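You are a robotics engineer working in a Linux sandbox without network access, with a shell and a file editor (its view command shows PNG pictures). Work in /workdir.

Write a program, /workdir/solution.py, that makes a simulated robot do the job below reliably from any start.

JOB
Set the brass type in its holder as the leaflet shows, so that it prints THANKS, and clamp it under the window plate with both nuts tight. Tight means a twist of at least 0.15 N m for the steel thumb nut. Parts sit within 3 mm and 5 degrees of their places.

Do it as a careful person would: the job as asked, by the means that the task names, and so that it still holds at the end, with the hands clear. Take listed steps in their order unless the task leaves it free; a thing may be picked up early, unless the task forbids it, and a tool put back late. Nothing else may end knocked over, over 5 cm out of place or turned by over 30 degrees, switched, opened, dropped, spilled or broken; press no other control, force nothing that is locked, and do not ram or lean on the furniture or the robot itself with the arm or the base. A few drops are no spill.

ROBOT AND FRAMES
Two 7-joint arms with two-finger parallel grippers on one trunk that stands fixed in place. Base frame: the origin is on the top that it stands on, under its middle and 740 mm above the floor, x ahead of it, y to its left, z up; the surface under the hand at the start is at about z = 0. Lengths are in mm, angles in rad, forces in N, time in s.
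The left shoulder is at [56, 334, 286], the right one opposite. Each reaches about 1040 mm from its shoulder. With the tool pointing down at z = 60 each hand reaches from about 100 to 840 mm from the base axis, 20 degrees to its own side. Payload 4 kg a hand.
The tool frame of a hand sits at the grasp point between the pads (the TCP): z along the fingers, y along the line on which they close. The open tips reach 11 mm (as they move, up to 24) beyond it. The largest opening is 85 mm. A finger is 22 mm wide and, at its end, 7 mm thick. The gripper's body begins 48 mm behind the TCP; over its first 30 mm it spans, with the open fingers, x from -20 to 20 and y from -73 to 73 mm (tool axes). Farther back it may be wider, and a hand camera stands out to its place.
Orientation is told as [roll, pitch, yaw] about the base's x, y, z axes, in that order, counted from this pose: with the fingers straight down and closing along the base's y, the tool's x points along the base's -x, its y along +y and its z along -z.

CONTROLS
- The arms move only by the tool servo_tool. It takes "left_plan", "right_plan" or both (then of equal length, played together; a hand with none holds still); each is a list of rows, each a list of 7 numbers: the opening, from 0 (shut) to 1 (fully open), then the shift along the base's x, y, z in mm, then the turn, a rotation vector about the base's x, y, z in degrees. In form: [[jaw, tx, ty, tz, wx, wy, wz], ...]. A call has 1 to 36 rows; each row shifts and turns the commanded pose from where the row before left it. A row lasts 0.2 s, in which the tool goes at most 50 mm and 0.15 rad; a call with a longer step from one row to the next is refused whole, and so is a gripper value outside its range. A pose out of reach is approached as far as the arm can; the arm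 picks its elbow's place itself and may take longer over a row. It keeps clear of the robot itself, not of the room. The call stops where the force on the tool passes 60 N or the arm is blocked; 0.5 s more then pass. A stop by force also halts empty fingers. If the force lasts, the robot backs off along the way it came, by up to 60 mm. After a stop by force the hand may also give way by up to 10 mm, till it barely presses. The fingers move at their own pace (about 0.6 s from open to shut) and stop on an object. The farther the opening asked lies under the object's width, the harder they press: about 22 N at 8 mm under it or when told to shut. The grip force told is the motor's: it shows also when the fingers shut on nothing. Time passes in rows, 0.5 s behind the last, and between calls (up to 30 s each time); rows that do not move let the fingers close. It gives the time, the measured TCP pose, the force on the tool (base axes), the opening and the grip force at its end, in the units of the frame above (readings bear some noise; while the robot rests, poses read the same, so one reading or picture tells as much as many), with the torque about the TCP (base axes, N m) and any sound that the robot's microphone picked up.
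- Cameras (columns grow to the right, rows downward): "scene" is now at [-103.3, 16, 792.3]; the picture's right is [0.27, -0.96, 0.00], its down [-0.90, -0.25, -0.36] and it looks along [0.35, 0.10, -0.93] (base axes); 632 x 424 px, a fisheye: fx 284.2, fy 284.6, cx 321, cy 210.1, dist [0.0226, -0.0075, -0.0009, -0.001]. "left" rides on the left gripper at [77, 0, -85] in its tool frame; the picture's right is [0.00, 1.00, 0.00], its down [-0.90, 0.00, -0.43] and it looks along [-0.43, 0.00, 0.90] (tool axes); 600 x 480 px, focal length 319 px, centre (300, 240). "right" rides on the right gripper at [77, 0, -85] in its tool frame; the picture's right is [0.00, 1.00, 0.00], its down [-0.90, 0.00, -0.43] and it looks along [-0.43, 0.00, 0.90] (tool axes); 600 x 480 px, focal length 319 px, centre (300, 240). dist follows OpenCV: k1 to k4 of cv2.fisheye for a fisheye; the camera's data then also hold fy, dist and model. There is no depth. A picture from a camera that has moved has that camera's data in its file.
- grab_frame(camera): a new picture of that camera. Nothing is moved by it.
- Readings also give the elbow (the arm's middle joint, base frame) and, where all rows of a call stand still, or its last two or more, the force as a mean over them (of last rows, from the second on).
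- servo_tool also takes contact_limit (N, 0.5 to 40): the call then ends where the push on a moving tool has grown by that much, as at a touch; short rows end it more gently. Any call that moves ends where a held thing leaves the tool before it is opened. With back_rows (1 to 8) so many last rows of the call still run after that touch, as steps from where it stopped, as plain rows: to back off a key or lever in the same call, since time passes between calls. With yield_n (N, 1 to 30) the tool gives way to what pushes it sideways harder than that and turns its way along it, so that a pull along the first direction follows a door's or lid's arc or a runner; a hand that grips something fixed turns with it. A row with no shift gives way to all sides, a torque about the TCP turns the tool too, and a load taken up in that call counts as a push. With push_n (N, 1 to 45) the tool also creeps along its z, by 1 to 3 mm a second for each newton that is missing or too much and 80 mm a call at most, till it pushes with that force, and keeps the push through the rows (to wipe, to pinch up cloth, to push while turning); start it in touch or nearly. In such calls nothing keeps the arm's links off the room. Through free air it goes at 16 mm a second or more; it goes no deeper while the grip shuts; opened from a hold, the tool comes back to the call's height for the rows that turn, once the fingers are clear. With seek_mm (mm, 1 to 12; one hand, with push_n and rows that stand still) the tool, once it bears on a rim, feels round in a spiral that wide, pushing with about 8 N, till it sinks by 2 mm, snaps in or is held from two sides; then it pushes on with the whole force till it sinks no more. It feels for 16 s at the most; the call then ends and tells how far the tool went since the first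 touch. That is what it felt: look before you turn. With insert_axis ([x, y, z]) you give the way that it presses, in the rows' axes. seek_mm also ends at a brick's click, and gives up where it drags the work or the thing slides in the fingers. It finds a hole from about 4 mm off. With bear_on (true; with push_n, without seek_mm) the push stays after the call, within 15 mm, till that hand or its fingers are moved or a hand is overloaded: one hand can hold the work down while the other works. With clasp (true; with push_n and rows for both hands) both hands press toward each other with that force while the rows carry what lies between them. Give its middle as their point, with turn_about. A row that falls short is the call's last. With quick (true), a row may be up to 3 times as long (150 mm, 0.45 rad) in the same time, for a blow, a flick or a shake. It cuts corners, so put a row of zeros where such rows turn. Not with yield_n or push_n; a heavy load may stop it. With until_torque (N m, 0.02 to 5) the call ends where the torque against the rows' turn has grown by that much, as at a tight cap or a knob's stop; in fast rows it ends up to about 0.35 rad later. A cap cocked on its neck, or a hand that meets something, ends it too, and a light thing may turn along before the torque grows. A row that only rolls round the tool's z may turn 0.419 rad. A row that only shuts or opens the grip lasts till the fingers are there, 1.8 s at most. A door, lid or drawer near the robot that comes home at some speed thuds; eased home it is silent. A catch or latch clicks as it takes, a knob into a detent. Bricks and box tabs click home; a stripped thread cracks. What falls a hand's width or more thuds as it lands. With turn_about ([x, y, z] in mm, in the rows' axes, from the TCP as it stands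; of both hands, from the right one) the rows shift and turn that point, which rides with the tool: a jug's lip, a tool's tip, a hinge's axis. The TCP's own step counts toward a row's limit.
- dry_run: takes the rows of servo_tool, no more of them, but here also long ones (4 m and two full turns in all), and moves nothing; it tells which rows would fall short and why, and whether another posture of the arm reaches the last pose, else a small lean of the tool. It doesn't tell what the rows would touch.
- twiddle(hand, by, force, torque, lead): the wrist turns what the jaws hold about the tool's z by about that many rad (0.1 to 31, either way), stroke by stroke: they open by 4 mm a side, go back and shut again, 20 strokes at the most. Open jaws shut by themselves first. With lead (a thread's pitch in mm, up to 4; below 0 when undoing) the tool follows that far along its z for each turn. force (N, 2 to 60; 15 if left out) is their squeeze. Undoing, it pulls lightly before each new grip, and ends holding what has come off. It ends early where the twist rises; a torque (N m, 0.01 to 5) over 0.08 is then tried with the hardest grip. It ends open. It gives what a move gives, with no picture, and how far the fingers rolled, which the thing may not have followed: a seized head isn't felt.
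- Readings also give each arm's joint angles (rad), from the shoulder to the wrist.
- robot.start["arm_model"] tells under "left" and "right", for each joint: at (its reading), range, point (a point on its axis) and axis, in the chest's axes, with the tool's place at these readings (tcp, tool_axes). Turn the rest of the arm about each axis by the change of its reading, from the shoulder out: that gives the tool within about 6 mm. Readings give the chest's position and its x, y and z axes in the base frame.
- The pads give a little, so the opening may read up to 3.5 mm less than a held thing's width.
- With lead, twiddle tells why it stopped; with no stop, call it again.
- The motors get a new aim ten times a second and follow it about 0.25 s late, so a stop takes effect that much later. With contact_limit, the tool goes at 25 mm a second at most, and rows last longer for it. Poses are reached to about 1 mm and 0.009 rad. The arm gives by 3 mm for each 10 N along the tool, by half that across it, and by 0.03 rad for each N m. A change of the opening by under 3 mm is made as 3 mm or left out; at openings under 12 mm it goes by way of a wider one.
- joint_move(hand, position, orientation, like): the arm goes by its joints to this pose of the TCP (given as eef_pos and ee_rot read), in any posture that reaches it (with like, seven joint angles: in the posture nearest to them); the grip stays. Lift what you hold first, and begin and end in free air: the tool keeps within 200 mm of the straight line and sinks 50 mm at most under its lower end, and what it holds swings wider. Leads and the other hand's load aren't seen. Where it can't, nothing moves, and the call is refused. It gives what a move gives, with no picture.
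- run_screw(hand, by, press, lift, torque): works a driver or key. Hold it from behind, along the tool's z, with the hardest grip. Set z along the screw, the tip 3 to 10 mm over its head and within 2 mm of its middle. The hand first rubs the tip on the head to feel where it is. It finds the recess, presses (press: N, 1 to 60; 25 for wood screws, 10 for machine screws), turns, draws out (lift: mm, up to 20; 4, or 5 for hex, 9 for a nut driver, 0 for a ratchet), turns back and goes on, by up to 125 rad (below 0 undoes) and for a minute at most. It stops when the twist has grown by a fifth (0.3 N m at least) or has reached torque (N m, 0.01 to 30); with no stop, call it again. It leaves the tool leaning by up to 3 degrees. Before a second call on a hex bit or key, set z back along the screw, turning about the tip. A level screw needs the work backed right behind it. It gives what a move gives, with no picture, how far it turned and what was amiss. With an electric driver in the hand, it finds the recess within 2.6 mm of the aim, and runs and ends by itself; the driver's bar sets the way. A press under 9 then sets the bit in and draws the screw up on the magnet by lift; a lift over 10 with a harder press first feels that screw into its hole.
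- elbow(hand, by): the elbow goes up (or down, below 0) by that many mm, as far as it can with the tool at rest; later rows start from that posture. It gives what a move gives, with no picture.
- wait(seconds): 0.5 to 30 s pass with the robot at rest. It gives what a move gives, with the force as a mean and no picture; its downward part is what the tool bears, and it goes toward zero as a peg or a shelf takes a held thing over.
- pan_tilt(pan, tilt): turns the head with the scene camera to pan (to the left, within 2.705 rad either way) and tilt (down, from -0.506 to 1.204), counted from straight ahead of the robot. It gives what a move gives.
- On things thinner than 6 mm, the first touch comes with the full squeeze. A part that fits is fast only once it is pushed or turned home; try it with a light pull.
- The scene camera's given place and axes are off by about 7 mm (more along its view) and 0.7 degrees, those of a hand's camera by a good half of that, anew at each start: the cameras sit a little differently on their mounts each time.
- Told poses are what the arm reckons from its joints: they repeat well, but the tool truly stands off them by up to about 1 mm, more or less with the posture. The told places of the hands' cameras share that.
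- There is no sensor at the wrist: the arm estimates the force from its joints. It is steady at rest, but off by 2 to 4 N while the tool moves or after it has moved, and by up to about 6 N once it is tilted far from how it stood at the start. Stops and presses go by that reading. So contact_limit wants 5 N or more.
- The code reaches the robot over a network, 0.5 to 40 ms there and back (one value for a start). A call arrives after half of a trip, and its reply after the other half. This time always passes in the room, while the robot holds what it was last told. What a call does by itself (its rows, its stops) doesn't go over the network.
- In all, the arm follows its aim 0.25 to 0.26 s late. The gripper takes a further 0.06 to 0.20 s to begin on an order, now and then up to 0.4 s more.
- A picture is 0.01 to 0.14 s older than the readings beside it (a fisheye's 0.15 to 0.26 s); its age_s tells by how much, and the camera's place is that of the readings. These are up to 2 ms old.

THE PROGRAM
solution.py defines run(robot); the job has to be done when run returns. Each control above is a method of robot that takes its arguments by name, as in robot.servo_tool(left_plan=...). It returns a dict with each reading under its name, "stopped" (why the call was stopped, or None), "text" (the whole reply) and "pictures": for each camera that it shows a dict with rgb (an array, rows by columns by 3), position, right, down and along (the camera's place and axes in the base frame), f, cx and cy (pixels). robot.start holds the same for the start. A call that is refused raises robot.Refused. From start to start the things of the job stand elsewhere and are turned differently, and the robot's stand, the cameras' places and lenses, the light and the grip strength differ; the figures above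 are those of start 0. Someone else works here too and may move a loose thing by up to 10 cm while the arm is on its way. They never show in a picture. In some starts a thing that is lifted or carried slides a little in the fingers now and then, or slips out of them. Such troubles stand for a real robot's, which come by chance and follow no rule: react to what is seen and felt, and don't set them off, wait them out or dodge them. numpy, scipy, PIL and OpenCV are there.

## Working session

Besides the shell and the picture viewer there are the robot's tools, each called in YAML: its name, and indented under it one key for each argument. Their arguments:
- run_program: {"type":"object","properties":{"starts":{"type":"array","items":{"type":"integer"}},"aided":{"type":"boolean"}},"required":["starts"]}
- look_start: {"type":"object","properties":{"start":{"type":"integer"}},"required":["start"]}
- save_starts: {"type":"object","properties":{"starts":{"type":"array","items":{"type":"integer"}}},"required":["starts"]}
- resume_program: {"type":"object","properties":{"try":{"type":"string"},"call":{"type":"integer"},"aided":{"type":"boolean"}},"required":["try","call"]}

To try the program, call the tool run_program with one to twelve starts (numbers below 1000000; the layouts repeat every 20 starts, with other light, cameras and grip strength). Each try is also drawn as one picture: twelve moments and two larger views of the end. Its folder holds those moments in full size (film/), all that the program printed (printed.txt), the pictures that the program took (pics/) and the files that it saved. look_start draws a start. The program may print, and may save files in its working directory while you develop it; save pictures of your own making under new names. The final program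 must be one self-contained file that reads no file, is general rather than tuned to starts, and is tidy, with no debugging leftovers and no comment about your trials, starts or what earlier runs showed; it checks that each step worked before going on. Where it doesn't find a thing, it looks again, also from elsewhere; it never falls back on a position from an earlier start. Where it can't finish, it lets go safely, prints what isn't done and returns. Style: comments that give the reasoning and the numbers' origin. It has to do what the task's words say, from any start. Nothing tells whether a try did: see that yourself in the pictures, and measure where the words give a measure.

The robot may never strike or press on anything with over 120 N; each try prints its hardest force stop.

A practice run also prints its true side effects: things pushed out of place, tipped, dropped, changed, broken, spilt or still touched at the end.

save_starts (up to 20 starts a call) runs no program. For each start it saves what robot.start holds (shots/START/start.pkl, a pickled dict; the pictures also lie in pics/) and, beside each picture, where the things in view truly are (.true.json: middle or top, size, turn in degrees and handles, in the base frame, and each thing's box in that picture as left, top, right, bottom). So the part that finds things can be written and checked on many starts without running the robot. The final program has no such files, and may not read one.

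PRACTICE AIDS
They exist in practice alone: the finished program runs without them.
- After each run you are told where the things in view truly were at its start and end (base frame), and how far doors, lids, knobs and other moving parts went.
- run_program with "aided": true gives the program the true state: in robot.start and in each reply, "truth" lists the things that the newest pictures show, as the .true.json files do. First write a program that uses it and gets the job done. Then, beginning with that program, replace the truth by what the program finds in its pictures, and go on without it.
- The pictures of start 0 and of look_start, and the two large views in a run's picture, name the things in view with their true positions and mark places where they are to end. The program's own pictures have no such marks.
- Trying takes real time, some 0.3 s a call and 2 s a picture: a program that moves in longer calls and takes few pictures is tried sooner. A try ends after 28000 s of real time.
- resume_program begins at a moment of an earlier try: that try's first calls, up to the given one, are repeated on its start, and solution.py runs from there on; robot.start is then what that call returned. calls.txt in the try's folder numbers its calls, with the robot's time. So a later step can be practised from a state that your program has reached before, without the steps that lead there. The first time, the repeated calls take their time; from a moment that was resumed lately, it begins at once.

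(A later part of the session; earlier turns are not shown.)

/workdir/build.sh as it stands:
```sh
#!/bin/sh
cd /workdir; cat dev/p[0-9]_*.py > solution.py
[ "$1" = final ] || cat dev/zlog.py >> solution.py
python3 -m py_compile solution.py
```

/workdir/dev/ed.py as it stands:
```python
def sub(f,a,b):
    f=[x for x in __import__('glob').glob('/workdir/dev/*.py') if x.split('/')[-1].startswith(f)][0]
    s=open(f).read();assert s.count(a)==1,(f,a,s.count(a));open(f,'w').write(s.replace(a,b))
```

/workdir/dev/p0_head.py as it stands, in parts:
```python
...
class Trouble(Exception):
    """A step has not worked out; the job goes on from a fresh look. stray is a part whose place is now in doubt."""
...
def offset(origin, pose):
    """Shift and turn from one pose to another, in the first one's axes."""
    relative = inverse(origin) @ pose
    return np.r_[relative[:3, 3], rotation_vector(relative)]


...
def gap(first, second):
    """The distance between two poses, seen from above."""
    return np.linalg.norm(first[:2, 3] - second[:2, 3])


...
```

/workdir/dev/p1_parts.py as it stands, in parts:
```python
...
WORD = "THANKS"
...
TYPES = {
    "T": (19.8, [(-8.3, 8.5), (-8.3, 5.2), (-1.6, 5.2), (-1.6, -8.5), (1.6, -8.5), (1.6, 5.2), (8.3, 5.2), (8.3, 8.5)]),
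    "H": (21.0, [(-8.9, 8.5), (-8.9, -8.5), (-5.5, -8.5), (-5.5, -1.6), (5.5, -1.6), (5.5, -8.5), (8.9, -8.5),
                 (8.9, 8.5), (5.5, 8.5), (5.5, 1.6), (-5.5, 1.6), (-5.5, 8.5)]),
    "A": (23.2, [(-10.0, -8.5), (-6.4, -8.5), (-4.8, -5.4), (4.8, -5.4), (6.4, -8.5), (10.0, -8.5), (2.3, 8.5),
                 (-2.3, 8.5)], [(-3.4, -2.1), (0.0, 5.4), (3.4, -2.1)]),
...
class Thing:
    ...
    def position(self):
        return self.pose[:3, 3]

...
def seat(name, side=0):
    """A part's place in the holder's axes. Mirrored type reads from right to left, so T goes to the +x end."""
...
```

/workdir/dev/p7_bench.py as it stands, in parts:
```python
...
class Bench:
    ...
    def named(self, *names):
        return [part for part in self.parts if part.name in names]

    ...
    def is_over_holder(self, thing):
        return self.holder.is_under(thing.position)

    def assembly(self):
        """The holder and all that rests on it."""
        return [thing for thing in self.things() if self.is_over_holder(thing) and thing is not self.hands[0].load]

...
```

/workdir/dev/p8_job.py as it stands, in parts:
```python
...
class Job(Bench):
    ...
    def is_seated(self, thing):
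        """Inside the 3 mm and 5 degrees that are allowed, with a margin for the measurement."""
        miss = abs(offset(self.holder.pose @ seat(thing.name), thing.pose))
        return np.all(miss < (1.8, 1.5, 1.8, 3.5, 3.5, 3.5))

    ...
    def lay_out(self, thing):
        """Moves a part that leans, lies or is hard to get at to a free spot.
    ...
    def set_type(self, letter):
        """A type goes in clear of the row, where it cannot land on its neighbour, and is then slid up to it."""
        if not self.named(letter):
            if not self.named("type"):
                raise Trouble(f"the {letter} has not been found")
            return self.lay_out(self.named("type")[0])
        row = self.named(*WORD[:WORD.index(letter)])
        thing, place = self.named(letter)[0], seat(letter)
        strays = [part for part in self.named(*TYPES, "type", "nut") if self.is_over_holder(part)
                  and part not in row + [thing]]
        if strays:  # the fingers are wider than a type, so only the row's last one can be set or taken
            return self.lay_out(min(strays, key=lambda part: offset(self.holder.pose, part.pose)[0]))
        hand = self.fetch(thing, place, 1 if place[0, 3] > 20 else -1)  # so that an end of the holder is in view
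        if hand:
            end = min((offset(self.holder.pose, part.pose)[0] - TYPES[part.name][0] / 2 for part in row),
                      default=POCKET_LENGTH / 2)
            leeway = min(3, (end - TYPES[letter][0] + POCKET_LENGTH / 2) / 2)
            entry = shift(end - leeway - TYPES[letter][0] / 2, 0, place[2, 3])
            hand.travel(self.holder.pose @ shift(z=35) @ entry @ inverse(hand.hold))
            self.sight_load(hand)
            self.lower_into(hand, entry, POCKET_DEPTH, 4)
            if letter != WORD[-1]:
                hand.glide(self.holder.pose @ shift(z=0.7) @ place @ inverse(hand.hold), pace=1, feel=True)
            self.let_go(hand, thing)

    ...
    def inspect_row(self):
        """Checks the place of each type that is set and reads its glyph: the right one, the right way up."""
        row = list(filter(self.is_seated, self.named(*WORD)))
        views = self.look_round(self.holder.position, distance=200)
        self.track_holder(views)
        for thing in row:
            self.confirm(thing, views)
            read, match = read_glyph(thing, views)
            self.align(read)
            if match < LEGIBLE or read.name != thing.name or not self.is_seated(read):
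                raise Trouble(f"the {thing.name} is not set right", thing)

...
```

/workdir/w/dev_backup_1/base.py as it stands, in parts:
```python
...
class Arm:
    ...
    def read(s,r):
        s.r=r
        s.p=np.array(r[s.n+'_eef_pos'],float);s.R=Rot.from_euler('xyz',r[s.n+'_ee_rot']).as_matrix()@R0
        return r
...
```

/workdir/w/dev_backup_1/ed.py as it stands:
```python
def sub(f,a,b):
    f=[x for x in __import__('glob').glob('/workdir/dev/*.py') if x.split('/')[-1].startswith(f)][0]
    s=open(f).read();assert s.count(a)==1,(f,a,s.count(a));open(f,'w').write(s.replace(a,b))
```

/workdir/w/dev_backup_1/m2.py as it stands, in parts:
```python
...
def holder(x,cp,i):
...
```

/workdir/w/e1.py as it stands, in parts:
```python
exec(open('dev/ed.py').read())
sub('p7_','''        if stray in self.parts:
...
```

```bash
cd /workdir; cat runs/026_start0/printed.txt; grep -n "> lay_out\|< examine nut\|PRINT\|TOUCH" runs/026_start0/log.txt | tail -60 | cut -c1-190; grep -n "plate has slipped" -B6 -A30 runs/026_start10/log.txt | cut -c1-190
```

```text
While trying to set the T: the T has slipped out of the fingers.
While trying to put the first nut on: the fingers have met something on the way to the nut.
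While trying to put the first nut on: the fingers have met something on the way to the nut.
While trying to put the first nut on: the fingers have met something on the way to the nut.
While trying to put the first nut on: the fingers have met something on the way to the nut.
While trying to put the second nut on: the nut is not where it was.
While trying to put the second nut on: there is no way to grip the nut.
Done: THANKS is set and clamped.
44:[ 136    249   260]    < examine nut[ 180.87 -138.46   13.      0.      0.     -0.  ]
47:[ 145    263   275]    < examine nut[ 260.59 -137.12   13.      0.      0.     -0.  ]
60:[ 155    274   287] PRINT While trying to set the T: the T has slipped out of the fingers.
93:[ 182    302   320]   glide [242.21 -34.67  49.54  -0.36  -0.07  90.46] miss [ 0.08 -0.07 -2.35  0.05 -0.24 -0.13] TOUCH w22.1
101:[ 186    306   325]  > lay_out H[139.24  40.31  17.2   -1.3  -22.8  -51.51]
115:[ 199    330   354]     glide [ 219.67 -196.84   29.88  -29.79    0.14   89.73] miss [  5.66  -0.3  -11.29  -0.11   0.    -0.  ] TOUCH w22.1
147:[ 226    360   393]   glide [241.89 -15.65  49.73  -0.39  -0.08  90.69] miss [ 0.4  -0.38 -2.06  0.1   0.24 -0.18] TOUCH w22.1
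207:[ 266    407   451]   glide [241.49  30.18  49.38  -0.01  -0.27 -89.68] miss [-0.22  0.19 -1.61 -0.01  0.02  0.05] TOUCH w22.1
237:[ 286    435   489]   glide [241.38  51.52  48.75   0.26   0.16 -89.77] miss [-0.75  0.29 -2.35  0.01 -0.09  0.01] TOUCH w22.1
267:[ 307    479   532]   glide [240.73  70.55  49.95   0.4   -0.15 -89.65] miss [-0.13 -0.32 -2.56 -0.02  0.18 -0.04] TOUCH w22.1
310:[ 335    510   569]   glide [241.    13.16  39.76   0.42   0.01  90.98] miss [ 0.25 -0.9  -3.25  0.    0.13  0.22] TOUCH w52.1
324:[ 345    532   586]    glide [ 260.19 -136.42   34.4    -0.     -0.03    0.  ] miss [ 0.39 -0.38 -6.71  0.23 -0.37  0.12] TOUCH w34.4
325:[ 345    532   586] PRINT While trying to put the first nut on: the fingers have met something on the way to the nut.
334:[ 355    550   603]    < examine nut[ 260.21 -136.89   13.      0.      0.     -0.  ]
343:[ 361    568   617]    glide [ 260.28 -136.5    34.4    -0.     -0.04   -0.  ] miss [-0.12  0.   -6.31 -0.23 -0.25 -0.34] TOUCH w34.4
344:[ 361    568   617] PRINT While trying to put the first nut on: the fingers have met something on the way to the nut.
353:[ 371    587   634]    < examine nut[ 259.98 -136.92   13.      0.      0.     -0.  ]
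369:[ 406    671   705]    glide [ 260.56 -136.86   34.4    -0.01   -0.02  -15.  ] miss [-0.06 -0.17 -4.49  0.34 -0.21 -0.1 ] TOUCH w27.9
370:[ 406    671   705] PRINT While trying to put the first nut on: the fingers have met something on the way to the nut.
379:[ 416    681   717]    < examine nut[ 260.55 -136.87   13.      0.      0.     -0.  ]
395:[ 450    762   785]    glide [ 260.37 -136.26   34.4     0.01   -0.03   30.  ] miss [ 0.49  0.47 -6.9   0.11  0.03 -0.02] TOUCH w34.4
396:[ 450    762   785] PRINT While trying to put the first nut on: the fingers have met something on the way to the nut.
405:[ 460    780   801]    < examine nut[ 260.13 -137.05   13.      0.      0.     -0.  ]
436:[ 503    885   896]   glide [ 242.68  -88.5    59.71    0.25   -0.42 -119.68] miss [ 0.05 -0.47 -2.99  0.06  0.09  0.24] TOUCH w22.9
447:[ 510    941   972] PRINT While trying to put the second nut on: the nut is not where it was.
472:[ 584   1084  1094]    < examine nut[ 241.18    7.61   29.85   24.82  -16.72 -120.57]
477:[ 601   1145  1143]  > lay_out nut[ 241.18    7.61   29.85   24.82  -16.72 -120.57]
481:[ 601   1145  1155] PRINT While trying to put the second nut on: there is no way to grip the nut.
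508:[ 692   1338  1314]    < examine nut[ 264.73 -171.92   13.      0.      0.      0.  ]
538:[ 734   1436  1395]   glide [241.44 114.02  59.25  -0.48  -0.82  90.36] miss [-0.02 -0.08 -3.04 -0.02  0.09  0.06] TOUCH w22.9
627:[ 845   1885  1960] PRINT Done: THANKS is set and clamped.
300-[ 323    496   542]   > take plate[345.07 -48.72  22.77   0.06  -0.46 -90.89] grip[  0.     0.    12.65   0.     0.   180.  ]w52.0
301-[ 324    497   542]    glide [344.77 -48.76  60.42   0.06  -0.46  89.11] miss [0.65 0.57 0.45 0.18 0.07 0.13]  w64.1
302-[ 325    499   544]    glide [344.97 -48.74  35.42   0.06  -0.46  89.11] miss [ 0.36  0.07 -0.24  0.18  0.07  0.02]  w64.1
303-[ 327    501   547]  TRUTH window plate [345.0, -49.0, 21.0] -91.0 0 vs plate[345.07 -48.72  22.77   0.06  -0.46 -90.89]
304-[ 327    501   547]  fit plate[344.99 -49.1   22.44   0.27  -0.45 -91.05] by [ 0.38 -0.08 -0.33 -0.01  0.21 -0.17] met 1.00 views [327]
305-[ 328    502   550]  STOPPED servo_tool stopped in row 3 (right hand): the held thing left the tool; the commanded pose is now the measured one
306:[ 328    502   550] PRINT While trying to lay the plate on: the plate has slipped out of the fingers.
307-[ 328    502   550] > recover plate[345.29 -49.2   67.24   0.27  -0.45 -91.05] False
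308-[ 328    502   550]  > get_clear
309-[ 328    502   550]   > release
310-[ 330    504   551]    glide [344.45 -49.1  125.56  -0.01  -0.57  89.38] miss [ 0.3  -0.76 -0.29 -0.    0.    0.  ]  w26.0
311-[ 330    504   551]  > take_stock plate[345.29 -49.2   67.24   0.27  -0.45 -91.05] False
312-[ 330    504   551]   > survey ((260,150,280,0),(260,230,300,90),(260,30,300,90),(270,100,280,180))
313-[ 349    562   594]   > find_large_parts .
314-[ 349    562   595]    > find_again plate[345.29 -49.2   67.24   0.27  -0.45 -91.05] (plate[345.92 -48.07  21.41  -0.59  -1.19  90.32],plate[345.29 -49.2   67.24   0.27  -0.45 -91.05])
315-[ 358    574   606]     fit plate[345.39 -48.23  23.18  -0.18  -0.12  90.41] by [-0.17  0.49  1.77  1.07 -0.41  0.08] met 0.99 views [352, 355, 358]
316-[ 358    574   606]    < find_again [345.39 -48.23  23.18  -0.18  -0.12 -89.59]
317-[ 358    574   607]    > find_again holder[235.83  42.83  25.25  -0.04  -0.08 -90.84] (holder[235.83  42.83  25.25  -0.04  -0.08 -90.84],holder[237.  45.  25.   0.   0.  88.])
318-[ 367    593   622]     fit holder[235.91  42.86  25.1    0.01   0.21 -90.9 ] by [-0.02  0.09 -0.16 -0.28  0.04 -0.07] met 0.94 views [361, 364, 367]
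319-[ 367    593   622]    < find_again [235.91  42.86  25.1    0.01   0.21 -90.9 ]
320-[ 367    593   622]   > find_types .
321-[ 367    593   622]   > find_nuts .
322-[ 367    593   623]  > inspect_row
323-[ 376    604   632]   fit holder[235.76  42.44  25.28  -0.06   0.1  -90.88] by [ 0.42 -0.15  0.28 -0.1  -0.06  0.02] met 0.97 views [370, 373, 376]
324-[ 376    604   632]   > confirm K[236.21  75.37  29.08  -0.2   -0.01 -89.74] <3>
325-[ 376    604   632]    fit K[235.89  75.61  28.96  -0.26  -0.13 -90.5 ] by [-0.24 -0.32 -0.12  0.11 -0.07 -0.75] met 0.88 views [370, 373, 376]
326-[ 376    604   632]   > confirm T[235.01 -11.18  28.73   0.05  -0.11 -91.66] <3>
327-[ 376    604   632]    fit T[234.95 -11.22  28.81   0.02  -0.29 -91.21] by [ 0.05 -0.05  0.07  0.18 -0.02  0.45] met 0.84 views [370, 373, 376]
328-[ 376    604   632]   > confirm N[236.14  54.08  29.18  -0.12   0.   -90.25] <3>
329-[ 376    604   632]    fit N[235.94  54.2   29.21  -0.19  -0.11 -90.58] by [-0.12 -0.2   0.03  0.11 -0.07 -0.33] met 0.90 views [370, 373, 376]
330-[ 376    604   632]   > confirm A[236.05  31.53  28.97  -0.21  -0.08 -90.12] <3>
331-[ 376    604   632]    fit A[235.93  31.54  29.07  -0.32  -0.27 -90.69] by [-0.01 -0.12  0.1   0.19 -0.1  -0.58] met 0.86 views [370, 373, 376]
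332-[ 376    604   632]   > confirm S[236.68  95.55  29.2   -0.11  -0.03 -89.93] <3>
333-[ 376    604   632]    fit S[236.55  95.92  29.02  -0.15  -0.1  -90.58] by [-0.36 -0.13 -0.18  0.07 -0.04 -0.65] met 0.87 views [370, 373, 376]
334-[ 376    604   633]   > confirm H[235.72   9.61  28.97  -0.12  -0.1  -90.76] <3>
335-[ 376    604   633]    fit H[235.66   9.69  29.03  -0.09  -0.26 -90.35] by [-0.08 -0.07  0.06  0.16  0.03  0.41] met 0.86 views [370, 373, 376]
336-[ 376    604   633] > lay_plate
```

```bash
cd /workdir; grep -n "FORCED N" -A75 runs/027_start2/log.txt | cut -c1-190
```

```text
182:[ 247    406   359]  PRINT FORCED N 22 0 0
183-[ 250    413   370] PRINT While trying to set the N: the N has slipped out of the fingers.
184-[ 250    413   370] > recover N[280.6  -38.05  65.57   0.04  -0.07 -90.32] False
185-[ 250    413   370]  > get_clear
186-[ 250    413   370]   > release
187-[ 252    415   374]    glide [280.55 -36.02 133.59  -0.17  -0.17 -90.41] miss [ 0.47 -0.07  1.8   0.   -0.    0.11]  w12.1
188-[ 252    415   374]  > take_stock N[280.6  -38.05  65.57   0.04  -0.07 -90.32] False
189-[ 252    415   374]   > find_stray N[280.6  -38.05  65.57   0.04  -0.07 -90.32]
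190-[ 252    415   374]    > examine type [280.6  -38.05  35.  ]
191-[ 261    434   390]     recognise [255, 258, 261] N[279.54 -37.02  52.34   0.1   -0.01  89.66]
192-[ 261    434   390]    < examine N[279.54 -37.02  52.34   0.     0.   -90.34]
193-[ 261    434   390]  > inspect_row
194-[ 270    443   398]   fit holder[280.86 -31.05  24.97  -0.08   0.05 -90.21] by [-0.1   0.4  -0.03 -0.05 -0.08  0.04] met 0.98 views [264, 267, 270]
195-[ 270    443   398]   > confirm T[280.5  -83.98  28.8   -0.06  -0.03 -90.33] <3>
196-[ 270    443   398]    fit T[280.47 -84.13  28.74  -0.04  -0.22 -90.29] by [ 0.15 -0.03 -0.06  0.19  0.02  0.05] met 0.81 views [264, 267, 270]
197-[ 270    443   398]   > confirm H[280.35 -63.13  28.85  -0.09  -0.01 -90.08] <3>
198-[ 270    443   398]    fit H[280.3  -63.45  28.83  -0.07  -0.1  -90.51] by [ 0.32 -0.05 -0.02  0.09  0.02 -0.43] met 0.82 views [264, 267, 270]
199-[ 270    443   398]   > confirm A[280.64 -40.94  28.95  -0.19   0.03 -90.48] <3>
200-[ 270    443   398]    fit A[280.8  -41.94  28.94  -0.14  -0.01 -91.15] by [ 1.    0.16 -0.02  0.04  0.05 -0.68] met 0.72 views [264, 267, 270]
201-[ 270    443   398] PRINT While trying to look round: the A is not set right.
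202-[ 270    443   398] > recover A[280.8  -41.94  28.94  -0.14  -0.01 -91.15] False
203-[ 270    443   398]  > get_clear
204-[ 270    443   398]  > take_stock A[280.8  -41.94  28.94  -0.14  -0.01 -91.15] False
205-[ 270    443   398]   > find_stray A[280.8  -41.94  28.94  -0.14  -0.01 -91.15]
206-[ 270    443   398]    > examine type [280.8  -41.94  35.  ]
207-[ 279    452   411]     recognise [273, 276, 279] N[279.82 -40.3   51.   -14.35  -0.31  87.24]
208-[ 279    452   411]    < examine N[279.82 -40.3   51.   -14.35  -0.31 -92.76]
209-[ 279    452   411]   > survey ((260,150,280,0),(260,230,300,90),(260,30,300,90),(270,100,280,180))
210-[ 297    502   445]   > find_large_parts .
211-[ 297    502   446]    > find_again plate[ 390.42 -121.42   23.07   -0.04   -0.15  -90.22] (plate[ 391.15 -123.51   19.45    0.69   -4.76   89.88],plate[ 390.42 -121.42   23.07   -0.04  
212-[ 306    513   455]     fit plate[ 390.24 -121.77   23.1     0.05   -0.02   89.64] by [ 1.78  0.62  3.69  4.74  0.67 -0.25] met 0.97 views [300, 303, 306]
213-[ 306    513   455]    < find_again [ 390.24 -121.77   23.1     0.05   -0.02  -90.36]
214-[ 306    513   456]    > find_again holder[280.86 -31.05  24.97  -0.08   0.05 -90.21] (holder[280.86 -31.05  24.97  -0.08   0.05 -90.21],holder[281. -31.  25.   0.   0.  90.])
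215-[ 315    522   462]     fit holder[280.72 -31.32  25.55   0.11   0.13 -90.34] by [ 0.28 -0.14  0.58 -0.08  0.19 -0.13] met 0.97 views [309, 312, 315]
216-[ 315    522   462]    < find_again [280.72 -31.32  25.55   0.11   0.13 -90.34]
217-[ 315    522   462]   > find_types .
218-[ 315    522   462]   > find_nuts .
219-[ 315    522   463]   > survey ((330,380,300,60),(380,150,300,90),(230,20,260,150),(240,160,240,30))
220-[ 332    581   505]   > find_types .
221-[ 332    581   505]   > find_nuts .
222-[ 332    581   506]  > inspect_row
223-[ 341    592   515]   fit holder[280.66 -31.22  25.17  -0.02   0.   -90.23] by [-0.1  -0.06  0.17 -0.   -0.02  0.11] met 0.99 views [335, 338, 341]
224-[ 341    592   515]   > confirm T[280.25 -84.31  28.88   0.02  -0.26 -90.3 ] <3>
225-[ 341    592   515]    fit T[280.29 -84.11  28.83   0.04  -0.34 -90.68] by [-0.2   0.04 -0.06  0.07  0.02 -0.38] met 0.82 views [335, 338, 341]
226-[ 341    592   515]   > confirm H[280.09 -63.63  29.    -0.01  -0.14 -90.53] <3>
227-[ 341    592   515]    fit H[280.08 -63.53  28.94  -0.05  -0.17 -90.94] by [-0.1  -0.01 -0.05  0.02 -0.04 -0.4 ] met 0.81 views [335, 338, 341]
228-[ 341    592   515] > set_type A
229-[ 341    592   515] PRINT While trying to set the A: the A has not been found.
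230-[ 341    592   515] > recover None False
231-[ 341    592   515]  > get_clear
232-[ 341    592   515]  > take_stock None False
233-[ 341    592   515]   > survey ((260,150,280,0),(260,230,300,90),(260,30,300,90),(270,100,280,180))
234-[ 358    635   545]   > find_large_parts .
235-[ 358    635   546]    > find_again plate[ 390.24 -121.77   23.1     0.05   -0.02  -90.36] (plate[ 391.24 -123.34   19.18    0.31   -3.45   89.77],plate[ 390.24 -121.77   23.1     0.05  
236-[ 367    646   555]     fit plate[ 390.21 -121.83   22.9     0.09   -0.08   89.62] by [ 1.53  0.81  3.76  3.36  0.24 -0.15] met 0.99 views [361, 364, 367]
237-[ 367    646   555]    < find_again [ 390.21 -121.83   22.9     0.09   -0.08  -90.38]
238-[ 367    646   556]    > find_again holder[280.66 -31.22  25.17  -0.02   0.   -90.23] (holder[280.66 -31.22  25.17  -0.02   0.   -90.23],holder[281. -31.  25.   0.   0.  90.])
239-[ 376    655   563]     fit holder[280.71 -30.98  25.6    0.01   0.19 -90.38] by [-0.24  0.04  0.43 -0.18  0.03 -0.14] met 0.98 views [370, 373, 376]
240-[ 376    655   563]    < find_again [280.71 -30.98  25.6    0.01   0.19 -90.38]
241-[ 376    655   563]   > find_types .
242-[ 376    655   563]   > find_nuts .
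243-[ 376    655   565]   > survey ((330,380,300,60),(380,150,300,90),(230,20,260,150),(240,160,240,30))
244-[ 393    714   607]   > find_types .
245-[ 393    714   608]   > find_nuts .
246-[ 393    714   611]  > inspect_row
247-[ 402    725   620]   fit holder[280.81 -31.22  24.98  -0.03   0.03 -90.23] by [ 0.24  0.1  -0.02 -0.03 -0.03  0.14] met 0.98 views [396, 399, 402]
248-[ 402    725   620]   > confirm T[280.43 -84.11  28.65   0.03  -0.31 -90.69] <3>
249-[ 402    725   620]    fit T[280.44 -84.27  28.72   0.    -0.42 -90.4 ] by [ 0.17  0.    0.07  0.11 -0.02  0.29] met 0.84 views [396, 399, 402]
250-[ 402    725   620]   > confirm H[280.23 -63.53  28.76  -0.06  -0.14 -90.94] <3>
251-[ 402    725   620]    fit H[280.26 -63.57  28.81  -0.02  -0.2  -90.33] by [0.04 0.02 0.05 0.06 0.04 0.61] met 0.81 views [396, 399, 402]
252-[ 402    725   620] > set_type A
253-[ 402    725   620] PRINT While trying to set the A: the A has not been found.
254-[ 402    725   620] > recover None True
255-[ 402    725   620]  > get_clear
256-[ 402    725   620]  > take_stock None True
257-[ 402    725   620]   > find_stray nut[332.5  -38.15  13.     0.     0.    -0.  ]
```

```bash
cd /workdir; cat > w/e.py <<'E'
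exec(open('dev/ed.py').read())
sub('p8_', '''        if not self.named(letter):
            if not self.named("type"):
                raise Trouble(f"the {letter} has not been found")
            return self.lay_out(self.named("type")[0])
        row = self.named(*WORD[:WORD.index(letter)])
        thing, place = self.named(letter)[0], seat(letter)
        strays = [part for part in self.named(*TYPES, "type", "nut") if self.is_over_holder(part)
                  and part not in row + [thing]]
        if strays:  # the fingers are wider than a type, so only the row's last one can be set or taken
            return self.lay_out(min(strays, key=lambda part: offset(self.holder.pose, part.pose)[0]))
''', '''        row = self.named(*WORD[:WORD.index(letter)])
        strays = [part for part in self.named(*TYPES, "type", "nut") if self.is_over_holder(part)
                  and part not in row and part.name != letter and not self.is_covered(part)]
        if strays:  # the fingers are wider than a type, so only the row's last one can be set or taken
            return self.lay_out(min(strays, key=lambda part: offset(self.holder.pose, part.pose)[0]))
        if not self.named(letter):
            if not self.named("type"):
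                raise Trouble(f"the {letter} has not been found")
            return self.lay_out(self.named("type")[0])
        thing, place = self.named(letter)[0], seat(letter)
''')
sub('p8_', '''        row = list(filter(self.is_seated, self.named(*WORD)))
''', '''        row = [thing for thing in self.named(*WORD) if self.is_seated(thing) and not self.is_covered(thing)]
''')
sub('p7_', '''    def assembly(self):
''', '''    def is_covered(self, thing):
        """Whether a part has fallen onto it."""
        return any(gap(part.pose, thing.pose) < 25 and part.position[2] > thing.position[2] + 8 for part in self.parts)

    def assembly(self):
''')
E
python3 w/e.py; ./build.sh; awk 'length>120' dev/p*.py | head
```

```text
(no output)
```

run_program:
  starts: [126,127,128,129,133,135,136,137,140,142,151,154]

```text
start 126: the program ran to its end; ended at 1222 s after 563 calls; force stops 0; side effects: none; picture: runs/030_start126/film.png
truly, at the start (base frame, mm): type holder middle [234.0, -115.0, 24.0], turned -90.0 degrees; brass letter t type middle [286.0, 45.0, 20.0], turned 19.0 degrees; brass letter h type middle [122.0, 17.0, 15.0], turned -17.0 degrees; brass letter a type middle [325.0, 147.0, 20.0], turned 135.0 degrees; brass letter n type middle [434.0, 74.0, 20.0], turned -122.0 degrees; brass letter k type middle [357.0, 29.0, 20.0], turned 85.0 degrees; brass letter s type middle [380.0, 120.0, 20.0], turned 21.0 degrees; window plate middle [344.0, -205.0, 21.0], turned -90.0 degrees; steel thumb nut middle [260.0, -277.0, 13.0], turned 113.0 degrees; brass letter y type middle [379.0, 70.0, 20.0], turned -89.0 degrees; stamp leaflet middle [570.0, -106.0, 133.0], turned -90.0 degrees; brass letter l type middle [184.0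, 76.0, 20.0], turned -86.0 degrees; type project board middle [289.0, -115.0, 9.0], turned -90.0 degrees; floral paper pad middle [569.0, 420.0, 14.0], turned -97.0 degrees; script paper pad middle [574.0, 425.0, 5.0], turned -86.0 degrees
truly, at the end (base frame, mm): type holder middle [233.0, -115.0, 24.0], turned -90.0 degrees; brass letter t type middle [234.0, -168.0, 30.0], turned -90.0 degrees; brass letter h type middle [234.0, -148.0, 30.0], turned -90.0 degrees; brass letter a type middle [233.0, -126.0, 30.0], turned -90.0 degrees; brass letter n type middle [234.0, -103.0, 30.0], turned -89.0 degrees; brass letter k type middle [233.0, -81.0, 30.0], turned -90.0 degrees; brass letter s type middle [233.0, -60.0, 30.0], turned 90.0 degrees; window plate middle [234.0, -114.0, 28.0], turned -90.0 degrees; steel thumb nut middle [233.0, -14.0, 35.0], turned 40.0 degrees; steel thumb nut middle [234.0, -216.0, 35.0], turned 15.0 degrees
While trying to set the K: the K is not where it was.
Done: THANKS is set and clamped.

start 127: the program ran to its end; ended at 1479 s after 665 calls; force stops 0; side effects: none; picture: runs/030_start127/film.png
truly, at the start (base frame, mm): type holder middle [284.0, 6.0, 24.0], turned -92.0 degrees; brass letter t type middle [364.0, 197.0, 20.0], turned 148.0 degrees; brass letter h type middle [70.0, 169.0, 12.0], turned -151.0 degrees; brass letter a type middle [296.0, 298.0, 20.0], turned 150.0 degrees; brass letter n type middle [309.0, 182.0, 20.0], turned -177.0 degrees; brass letter k type middle [484.0, 76.0, 20.0], turned 8.0 degrees; brass letter s type middle [439.0, 231.0, 20.0], turned 115.0 degrees; window plate middle [391.0, -87.0, 21.0], turned -92.0 degrees; steel thumb nut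 middle [183.0, 139.0, 9.0], turned 8.0 degrees; steel thumb nut middle [332.0, -42.0, 13.0], turned 94.0 degrees; type project board middle [339.0, 4.0, 9.0], turned -92.0 degrees; stamp leaflet middle [620.0, 3.0, 133.0], turned -90.0 degrees; brass letter y type middle [434.0, 187.0, 20.0], turned -91.0 degrees; brass letter l type middle [239.0, 199.0, 20.0], turned -87.0 degrees; floral paper pad middle [619.0, 520.0, 14.0], turned -97.0 degrees; script paper pad middle [624.0, 525.0, 5.0], turned -86.0 degrees
truly, at the end (base frame, mm): type holder middle [283.0, 6.0, 24.0], turned -91.0 degrees; brass letter t type middle [282.0, -47.0, 30.0], turned -92.0 degrees; brass letter h type middle [282.0, -26.0, 30.0], turned 88.0 degrees; brass letter a type middle [283.0, -4.0, 30.0], turned -91.0 degrees; brass letter n type middle [283.0, 18.0, 30.0], turned -91.0 degrees; brass letter k type middle [284.0, 40.0, 30.0], turned -91.0 degrees; brass letter s type middle [285.0, 60.0, 30.0], turned 88.0 degrees; window plate middle [283.0, 5.0, 28.0], turned -92.0 degrees; steel thumb nut middle [286.0, 107.0, 35.0], turned -91.0 degrees
While trying to set the S: the fingers have not got the S.
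While trying to lay the plate on: the left hand was stopped: stopped in row 3 (left hand): the held thing left the tool; the commanded pose is now the measured one.
While trying to look round: the plate has slipped out of the fingers.
Done: THANKS is set and clamped.

start 128: the program ran to its end; ended at 1259 s after 527 calls; force stops 0; side effects: none; picture: runs/030_start128/film.png
truly, at the start (base frame, mm): type holder middle [292.0, 67.0, 24.0], turned -2.0 degrees; brass letter t type middle [503.0, -23.0, 10.0], turned 1.0 degrees; brass letter h type middle [31.0, 150.0, 12.0], turned -76.0 degrees; brass letter a type middle [356.0, 258.0, 20.0], turned 58.0 degrees; brass letter n type middle [321.0, -84.0, 20.0], turned 96.0 degrees; brass letter k type middle [479.0, 79.0, 20.0], turned -179.0 degrees; brass letter s type middle [450.0, 225.0, 20.0], turned 110.0 degrees; window plate middle [394.0, -105.0, 21.0], turned -90.0 degrees; steel thumb nut middle [185.0, -207.0, 11.0], turned -26.0 degrees; steel thumb nut middle [336.0, 11.0, 13.0], turned 96.0 degrees; brass letter y type middle [429.0, 170.0, 20.0], turned -89.0 degrees; type project board middle [339.0, -15.0, 9.0], turned -90.0 degrees; stamp leaflet middle [614.0, -15.0, 133.0], turned -90.0 degrees; brass letter l type middle [234.0, 176.0, 20.0], turned -86.0 degrees; floral paper pad middle [619.0, 520.0, 14.0], turned -97.0 degrees; script paper pad middle [624.0, 525.0, 5.0], turned -86.0 degrees
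truly, at the end (base frame, mm): type holder middle [291.0, 68.0, 24.0], turned -2.0 degrees; brass letter t type middle [345.0, 66.0, 30.0], turned -2.0 degrees; brass letter h type middle [324.0, 67.0, 30.0], turned 178.0 degrees; brass letter a type middle [302.0, 67.0, 30.0], turned -2.0 degrees; brass letter n type middle [279.0, 68.0, 30.0], turned 177.0 degrees; brass letter k type middle [258.0, 69.0, 30.0], turned -3.0 degrees; brass letter s type middle [238.0, 70.0, 30.0], turned 178.0 degrees; window plate middle [291.0, 68.0, 28.0], turned -2.0 degrees; steel thumb nut middle [190.0, 72.0, 35.0], turned -137.0 degrees; steel thumb nut middle [392.0, 64.0, 35.0], turned 87.0 degrees
Done: THANKS is set and clamped.

start 129: the program ran to its end; ended at 1138 s after 478 calls; force stops 0; side effects: none; picture: runs/030_start129/film.png
truly, at the start (base frame, mm): type holder middle [282.0, 6.0, 24.0], turned -89.0 degrees; brass letter t type middle [399.0, 114.0, 20.0], turned 153.0 degrees; brass letter h type middle [237.0, 281.0, 20.0], turned -146.0 degrees; brass letter a type middle [414.0, 292.0, 20.0], turned -85.0 degrees; brass letter n type middle [485.0, -9.0, 20.0], turned -55.0 degrees; brass letter k type middle [343.0, -69.0, 20.0], turned 10.0 degrees; brass letter s type middle [343.0, 276.0, 20.0], turned 81.0 degrees; window plate middle [394.0, -81.0, 21.0], turned -89.0 degrees; steel thumb nut middle [235.0, -130.0, 13.0], turned -24.0 degrees; steel thumb nut middle [330.0, -168.0, 13.0], turned 95.0 degrees; stamp leaflet middle [614.0, -15.0, 133.0], turned -90.0 degrees; type project board middle [337.0, 7.0, 9.0], turned -89.0 degrees; brass letter y type middle [423.0, 195.0, 20.0], turned -87.0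 degrees; floral paper pad middle [619.0, 520.0, 14.0], turned -97.0 degrees; script paper pad middle [624.0, 525.0, 5.0], turned -86.0 degrees; brass letter l type middle [227.0, 196.0, 20.0], turned -84.0 degrees
truly, at the end (base frame, mm): type holder middle [282.0, 6.0, 24.0], turned -89.0 degrees; brass letter t type middle [284.0, -48.0, 30.0], turned -89.0 degrees; brass letter h type middle [283.0, -27.0, 30.0], turned -88.0 degrees; brass letter a type middle [283.0, -5.0, 30.0], turned -88.0 degrees; brass letter n type middle [282.0, 18.0, 30.0], turned 91.0 degrees; brass letter k type middle [282.0, 40.0, 30.0], turned -89.0 degrees; brass letter s type middle [281.0, 60.0, 30.0], turned 91.0 degrees; window plate middle [283.0, 5.0, 28.0], turned -89.0 degrees; steel thumb nut middle [285.0, -95.0, 35.0], turned -120.0 degrees; steel thumb nut middle [280.0, 107.0, 35.0], turned -3.0 degrees
Done: THANKS is set and clamped.

start 133: the program ran to its end; ended at 1194 s after 550 calls; force stops 0; side effects: none; picture: runs/030_start133/film.png
truly, at the start (base frame, mm): type holder middle [288.0, -58.0, 24.0], turned -89.0 degrees; brass letter t type middle [346.0, 38.0, 20.0], turned 93.0 degrees; brass letter h type middle [216.0, 244.0, 20.0], turned 103.0 degrees; brass letter a type middle [328.0, 267.0, 20.0], turned 107.0 degrees; brass letter n type middle [344.0, -60.0, 20.0], turned 167.0 degrees; brass letter k type middle [386.0, 153.0, 20.0], turned 179.0 degrees; brass letter s type middle [396.0, 240.0, 20.0], turned -78.0 degrees; window plate middle [400.0, -145.0, 21.0], turned -89.0 degrees; steel thumb nut middle [190.0, -169.0, 10.0], turned 40.0 degrees; steel thumb nut middle [342.0, -229.0, 13.0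], turned -13.0 degrees; stamp leaflet middle [614.0, -15.0, 133.0], turned -90.0 degrees; type project board middle [343.0, -57.0, 9.0], turned -89.0 degrees; brass letter y type middle [428.0, 131.0, 20.0], turned -87.0 degrees; brass letter l type middle [233.0, 132.0, 20.0], turned -84.0 degrees; floral paper pad middle [619.0, 520.0, 14.0], turned -97.0 degrees; script paper pad middle [624.0, 525.0, 5.0], turned -86.0 degrees
truly, at the end (base frame, mm): type holder middle [288.0, -59.0, 24.0], turned -89.0 degrees; brass letter t type middle [290.0, -112.0, 30.0], turned -89.0 degrees; brass letter h type middle [289.0, -91.0, 30.0], turned 91.0 degrees; brass letter a type middle [288.0, -69.0, 30.0], turned -89.0 degrees; brass letter n type middle [288.0, -46.0, 30.0], turned 92.0 degrees; brass letter k type middle [287.0, -24.0, 30.0], turned -89.0 degrees; brass letter s type middle [287.0, -4.0, 30.0], turned -89.0 degrees; window plate middle [289.0, -58.0, 28.0], turned -89.0 degrees; steel thumb nut middle [286.0, 42.0, 35.0], turned 178.0 degrees; steel thumb nut middle [290.0, -160.0, 35.0], turned -113.0 degrees
While trying to put the second nut on: the nut has slipped out of the fingers.
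While trying to put the second nut on: the nut has slipped out of the fingers.
While trying to put the second nut on: the nut has slipped out of the fingers.
Done: THANKS is set and clamped.

start 135: the program ran to its end; ended at 1203 s after 533 calls; force stops 0; side effects: none; picture: runs/030_start135/film.png
truly, at the start (base frame, mm): type holder middle [234.0, -15.0, 24.0], turned -90.0 degrees; brass letter t type middle [424.0, -42.0, 20.0], turned -61.0 degrees; brass letter a type middle [319.0, 279.0, 20.0], turned -39.0 degrees; brass letter n type middle [294.0, 71.0, 20.0], turned -129.0 degrees; brass letter k type middle [397.0, 39.0, 20.0], turned 86.0 degrees; brass letter s type middle [260.0, 262.0, 20.0], turned -69.0 degrees; window plate middle [344.0, -105.0, 21.0], turned -90.0 degrees; steel thumb nut middle [81.0, -91.0, 5.0], turned 54.0 degrees; steel thumb nut middle [280.0, -202.0, 13.0], turned -70.0 degrees; stamp leaflet middle [571.0, -24.0, 133.0], turned -90.0 degrees; type project board middle [289.0, -15.0, 9.0], turned -90.0 degrees; brass letter y type middle [379.0, 170.0, 20.0], turned -89.0 degrees; floral paper pad middle [569.0, 520.0, 14.0], turned -97.0 degrees; script paper pad middle [574.0, 525.0, 5.0], turned -86.0 degrees; brass letter l type middle [184.0, 176.0, 20.0], turned -86.0 degrees
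truly, at the end (base frame, mm): type holder middle [233.0, -15.0, 24.0], turned -90.0 degrees; brass letter t type middle [234.0, -68.0, 30.0], turned -89.0 degrees; brass letter h type middle [233.0, -47.0, 30.0], turned -90.0 degrees; brass letter a type middle [234.0, -25.0, 30.0], turned -90.0 degrees; brass letter n type middle [233.0, -3.0, 30.0], turned -90.0 degrees; brass letter k type middle [233.0, 18.0, 30.0], turned -90.0 degrees; brass letter s type middle [233.0, 39.0, 30.0], turned -90.0 degrees; window plate middle [233.0, -14.0, 28.0], turned -89.0 degrees; steel thumb nut middle [232.0, 86.0, 35.0], turned -51.0 degrees; steel thumb nut middle [234.0, -116.0, 35.0], turned -175.0 degrees
While trying to set the H: the fingers have not got the H.
Done: THANKS is set and clamped.

start 136: the program ran to its end; ended at 1168 s after 541 calls; force stops 0; side effects: none; picture: runs/030_start136/film.png
truly, at the start (base frame, mm): type holder middle [234.0, -65.0, 24.0], turned -90.0 degrees; brass letter t type middle [365.0, 28.0, 20.0], turned -13.0 degrees; brass letter h type middle [58.0, 103.0, 12.0], turned 30.0 degrees; brass letter a type middle [288.0, 171.0, 20.0], turned -25.0 degrees; brass letter n type middle [433.0, 83.0, 20.0], turned -140.0 degrees; brass letter k type middle [432.0, 14.0, 20.0], turned -121.0 degrees; brass letter s type middle [227.0, 205.0, 20.0], turned -167.0 degrees; window plate middle [344.0, -155.0, 21.0], turned -90.0 degrees; steel thumb nut middle [135.0, -159.0, 11.0], turned 99.0 degrees; steel thumb nut middle [259.0, -265.0, 13.0], turned -90.0 degrees; stamp leaflet middle [564.0, -65.0, 133.0], turned -90.0 degrees; type project board middle [289.0, -65.0, 9.0], turned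 -90.0 degrees; brass letter y type middle [379.0, 120.0, 20.0], turned -89.0 degrees; floral paper pad middle [569.0, 470.0, 14.0], turned -97.0 degrees; script paper pad middle [574.0, 475.0, 5.0], turned -86.0 degrees; brass letter l type middle [184.0, 126.0, 20.0], turned -86.0 degrees
truly, at the end (base frame, mm): type holder middle [233.0, -65.0, 24.0], turned -89.0 degrees; brass letter t type middle [233.0, -118.0, 30.0], turned -89.0 degrees; brass letter h type middle [233.0, -98.0, 30.0], turned -89.0 degrees; brass letter a type middle [234.0, -76.0, 30.0], turned -89.0 degrees; brass letter n type middle [233.0, -53.0, 30.0], turned -90.0 degrees; brass letter k type middle [233.0, -32.0, 30.0], turned -90.0 degrees; brass letter s type middle [233.0, -11.0, 30.0], turned -89.0 degrees; window plate middle [233.0, -64.0, 28.0], turned -89.0 degrees; steel thumb nut middle [234.0, -166.0, 35.0], turned -90.0 degrees; steel thumb nut middle [232.0, 36.0, 35.0], turned 168.0 degrees
Done: THANKS is set and clamped.

start 137: the program ran to its end; ended at 1258 s after 575 calls; force stops 0; side effects: none; picture: runs/030_start137/film.png
truly, at the start (base frame, mm): type holder middle [284.0, -115.0, 24.0], turned -90.0 degrees; brass letter t type middle [414.0, -41.0, 20.0], turned -137.0 degrees; brass letter h type middle [140.0, 41.0, 12.0], turned -102.0 degrees; brass letter a type middle [351.0, 189.0, 20.0], turned 154.0 degrees; brass letter n type middle [480.0, 86.0, 20.0], turned 2.0 degrees; brass letter k type middle [352.0, -8.0, 20.0], turned 117.0 degrees; brass letter s type middle [425.0, 130.0, 20.0], turned 159.0 degrees; window plate middle [394.0, -205.0, 21.0], turned -90.0 degrees; steel thumb nut middle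 [143.0, -50.0, 5.0], turned -85.0 degrees; stamp leaflet middle [614.0, -102.0, 133.0], turned -91.0 degrees; brass letter y type middle [429.0, 70.0, 20.0], turned -89.0 degrees; type project board middle [339.0, -115.0, 9.0], turned -90.0 degrees; brass letter l type middle [234.0, 76.0, 20.0], turned -86.0 degrees; floral paper pad middle [619.0, 420.0, 14.0], turned -97.0 degrees; script paper pad middle [624.0, 425.0, 5.0], turned -86.0 degrees
truly, at the end (base frame, mm): type holder middle [284.0, -115.0, 24.0], turned -90.0 degrees; brass letter h type middle [285.0, -148.0, 30.0], turned -90.0 degrees; brass letter a type middle [285.0, -125.0, 30.0], turned -90.0 degrees; brass letter n type middle [284.0, -103.0, 30.0], turned 90.0 degrees; brass letter k type middle [284.0, -81.0, 30.0], turned -90.0 degrees; brass letter s type middle [284.0, -62.0, 30.0], turned 90.0 degrees; window plate middle [285.0, -115.0, 28.0], turned -90.0 degrees; steel thumb nut middle [284.0, -14.0, 35.0], turned -96.0 degrees; steel thumb nut middle [284.0, -216.0, 35.0], turned -4.0 degrees
While trying to put the second nut on: the nut is not where it was.
While trying to put the second nut on: the nut is not where it was.
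Done: THANKS is set and clamped.

start 140: the program ran to its end; ended at 1029 s after 450 calls; force stops 0; side effects: none; picture: runs/030_start140/film.png
truly, at the start (base frame, mm): type holder middle [242.0, 14.0, 24.0], turned -90.0 degrees; brass letter t type middle [319.0, 180.0, 20.0], turned -102.0 degrees; brass letter h type middle [139.0, 41.0, 17.0], turned 126.0 degrees; brass letter a type middle [322.0, 279.0, 20.0], turned -46.0 degrees; brass letter n type middle [356.0, 66.0, 20.0], turned -95.0 degrees; brass letter k type middle [339.0, 127.0, 20.0], turned -178.0 degrees; brass letter s type middle [260.0, 343.0, 20.0], turned -144.0 degrees; window plate middle [352.0, -76.0, 21.0], turned -90.0 degrees; steel thumb nut middle [181.0, -138.0, 13.0], turned 71.0 degrees; steel thumb nut middle [261.0, -136.0, 13.0], turned 62.0 degrees; brass letter y type middle [385.0, 200.0, 20.0], turned -89.0 degrees; stamp leaflet middle [564.0, 35.0, 133.0], turned -90.0 degrees; type project board middle [297.0, 14.0, 9.0], turned -90.0 degrees; brass letter l type middle [190.0, 204.0, 20.0], turned -85.0 degrees; floral paper pad middle [569.0, 570.0, 14.0], turned -97.0 degrees; script paper pad middle [574.0, 575.0, 5.0], turned -86.0 degrees
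truly, at the end (base frame, mm): type holder middle [242.0, 14.0, 24.0], turned -89.0 degrees; brass letter t type middle [242.0, -40.0, 30.0], turned -89.0 degrees; brass letter h type middle [242.0, -19.0, 30.0], turned -89.0 degrees; brass letter a type middle [242.0, 3.0, 30.0], turned -89.0 degrees; brass letter n type middle [241.0, 26.0, 30.0], turned -89.0 degrees; brass letter k type middle [241.0, 47.0, 30.0], turned -89.0 degrees; brass letter s type middle [241.0, 68.0, 30.0], turned -89.0 degrees; window plate middle [242.0, 14.0, 28.0], turned -89.0 degrees; steel thumb nut middle [240.0, 115.0, 35.0], turned 141.0 degrees; steel thumb nut middle [243.0, -87.0, 35.0], turned -33.0 degrees
Done: THANKS is set and clamped.

start 142: the program ran to its end; ended at 990 s after 435 calls; force stops 0; side effects: none; picture: runs/030_start142/film.png
truly, at the start (base frame, mm): type holder middle [281.0, -31.0, 24.0], turned -90.0 degrees; brass letter t type middle [436.0, 48.0, 20.0], turned -75.0 degrees; brass letter h type middle [218.0, 81.0, 20.0], turned 162.0 degrees; brass letter a type middle [355.0, 238.0, 20.0], turned 58.0 degrees; brass letter n type middle [383.0, 64.0, 20.0], turned -20.0 degrees; brass letter k type middle [472.0, 140.0, 20.0], turned -116.0 degrees; brass letter s type middle [295.0, 278.0, 20.0], turned 72.0 degrees; window plate middle [390.0, -121.0, 21.0], turned -90.0 degrees; steel thumb nut middle [153.0, -167.0, 5.0], turned 69.0 degrees; steel thumb nut middle [333.0, -38.0, 13.0], turned 59.0 degrees; stamp leaflet middle [616.0, -37.0, 133.0], turned -90.0 degrees; type project board middle [336.0, -31.0, 9.0], turned -90.0 degrees; brass letter y type middle [427.0, 153.0, 20.0], turned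 -89.0 degrees; floral paper pad middle [619.0, 470.0, 14.0], turned -97.0 degrees; brass letter l type middle [232.0, 160.0, 20.0], turned -86.0 degrees; script paper pad middle [624.0, 475.0, 5.0], turned -86.0 degrees
truly, at the end (base frame, mm): type holder middle [280.0, -31.0, 24.0], turned -90.0 degrees; brass letter t type middle [280.0, -84.0, 30.0], turned -90.0 degrees; brass letter h type middle [280.0, -64.0, 30.0], turned 90.0 degrees; brass letter a type middle [280.0, -42.0, 30.0], turned -90.0 degrees; brass letter n type middle [281.0, -19.0, 30.0], turned -90.0 degrees; brass letter k type middle [280.0, 2.0, 30.0], turned -91.0 degrees; brass letter s type middle [281.0, 22.0, 30.0], turned 90.0 degrees; window plate middle [281.0, -31.0, 28.0], turned -90.0 degrees; steel thumb nut middle [280.0, 70.0, 35.0], turned -36.0 degrees; steel thumb nut middle [280.0, -132.0, 35.0], turned -35.0 degrees
Done: THANKS is set and clamped.

start 151: the program ran to its end; ended at 1475 s after 668 calls; force stops 0; side effects: none; picture: runs/030_start151/film.png
truly, at the start (base frame, mm): type holder middle [226.0, -34.0, 24.0], turned -90.0 degrees; brass letter t type middle [338.0, 39.0, 20.0], turned 158.0 degrees; brass letter h type middle [171.0, 285.0, 20.0], turned 33.0 degrees; brass letter a type middle [240.0, 234.0, 20.0], turned -179.0 degrees; brass letter n type middle [420.0, 95.0, 20.0], turned 110.0 degrees; brass letter k type middle [453.0, -51.0, 10.0], turned 169.0 degrees; brass letter s type middle [354.0, 208.0, 20.0], turned 54.0 degrees; window plate middle [337.0, -123.0, 21.0], turned -90.0 degrees; steel thumb nut middle [86.0, -133.0, 5.0], turned 117.0 degrees; steel thumb nut middle [279.0,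 25.0, 13.0], turned -2.0 degrees; stamp leaflet middle [569.0, -33.0, 133.0], turned -90.0 degrees; brass letter y type middle [369.0, 152.0, 20.0], turned -88.0 degrees; type project board middle [281.0, -34.0, 9.0], turned -90.0 degrees; floral paper pad middle [569.0, 520.0, 14.0], turned -97.0 degrees; script paper pad middle [574.0, 525.0, 5.0], turned -86.0 degrees; brass letter l type middle [174.0, 156.0, 20.0], turned -85.0 degrees
truly, at the end (base frame, mm): type holder middle [226.0, -34.0, 24.0], turned -89.0 degrees; brass letter t type middle [227.0, -87.0, 30.0], turned -89.0 degrees; brass letter h type middle [226.0, -67.0, 30.0], turned 91.0 degrees; brass letter a type middle [227.0, -45.0, 30.0], turned -89.0 degrees; brass letter n type middle [226.0, -22.0, 30.0], turned 91.0 degrees; brass letter k type middle [226.0, -1.0, 30.0], turned -89.0 degrees; brass letter s type middle [226.0, 19.0, 30.0], turned 90.0 degrees; window plate middle [226.0, -34.0, 28.0], turned -90.0 degrees; steel thumb nut middle [227.0, -135.0, 35.0], turned 14.0 degrees; steel thumb nut middle [225.0, 67.0, 35.0], turned -104.0 degrees
While trying to set the K: the type has slipped out of the fingers.
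While trying to lay the plate on: the plate has slipped out of the fingers.
While trying to put the plate back: the plate is not where it was.
While trying to put the plate back: the plate has slipped out of the fingers.
Done: THANKS is set and clamped.

start 154: the program ran to its end; ended at 1625 s after 725 calls; force stops 0; side effects: none; picture: runs/030_start154/film.png
truly, at the start (base frame, mm): type holder middle [279.0, -1.0, 24.0], turned -77.0 degrees; brass letter t type middle [473.0, 46.0, 20.0], turned 127.0 degrees; brass letter h type middle [167.0, 252.0, 11.0], turned 178.0 degrees; brass letter a type middle [410.0, 252.0, 20.0], turned -48.0 degrees; brass letter n type middle [488.0, 138.0, 20.0], turned 161.0 degrees; brass letter k type middle [480.0, -29.0, 20.0], turned -107.0 degrees; brass letter s type middle [479.0, 214.0, 20.0], turned -52.0 degrees; window plate middle [394.0, -105.0, 21.0], turned -90.0 degrees; steel thumb nut middle [261.0, -269.0, 13.0], turned -61.0 degrees; steel thumb nut middle [483.0, -128.0, 13.0], turned 99.0 degrees; stamp leaflet middle [614.0, -15.0, 133.0], turned -90.0 degrees; type project board middle [339.0, -15.0, 9.0], turned -90.0 degrees; floral paper pad middle [619.0, 520.0, 14.0], turned -97.0 degrees; script paper pad middle [624.0, 525.0, 5.0], turned -86.0 degrees; brass letter y type middle [429.0, 170.0, 20.0], turned -89.0 degrees; brass letter l type middle [234.0, 176.0, 20.0], turned -86.0 degrees
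truly, at the end (base frame, mm): type holder middle [279.0, -1.0, 24.0], turned -77.0 degrees; brass letter t type middle [291.0, -53.0, 30.0], turned -77.0 degrees; brass letter h type middle [286.0, -33.0, 30.0], turned -77.0 degrees; brass letter a type middle [281.0, -11.0, 30.0], turned -78.0 degrees; brass letter n type middle [276.0, 11.0, 30.0], turned 103.0 degrees; brass letter k type middle [272.0, 32.0, 30.0], turned -77.0 degrees; brass letter s type middle [267.0, 52.0, 30.0], turned 103.0 degrees; window plate middle [278.0, -1.0, 28.0], turned -77.0 degrees; steel thumb nut middle [301.0, -99.0, 35.0], turned -151.0 degrees; steel thumb nut middle [257.0, 98.0, 35.0], turned -170.0 degrees
While trying to set the H: the type is not where it was.
While trying to set the K: the K has slipped out of the fingers.
Done: THANKS is set and clamped.
```

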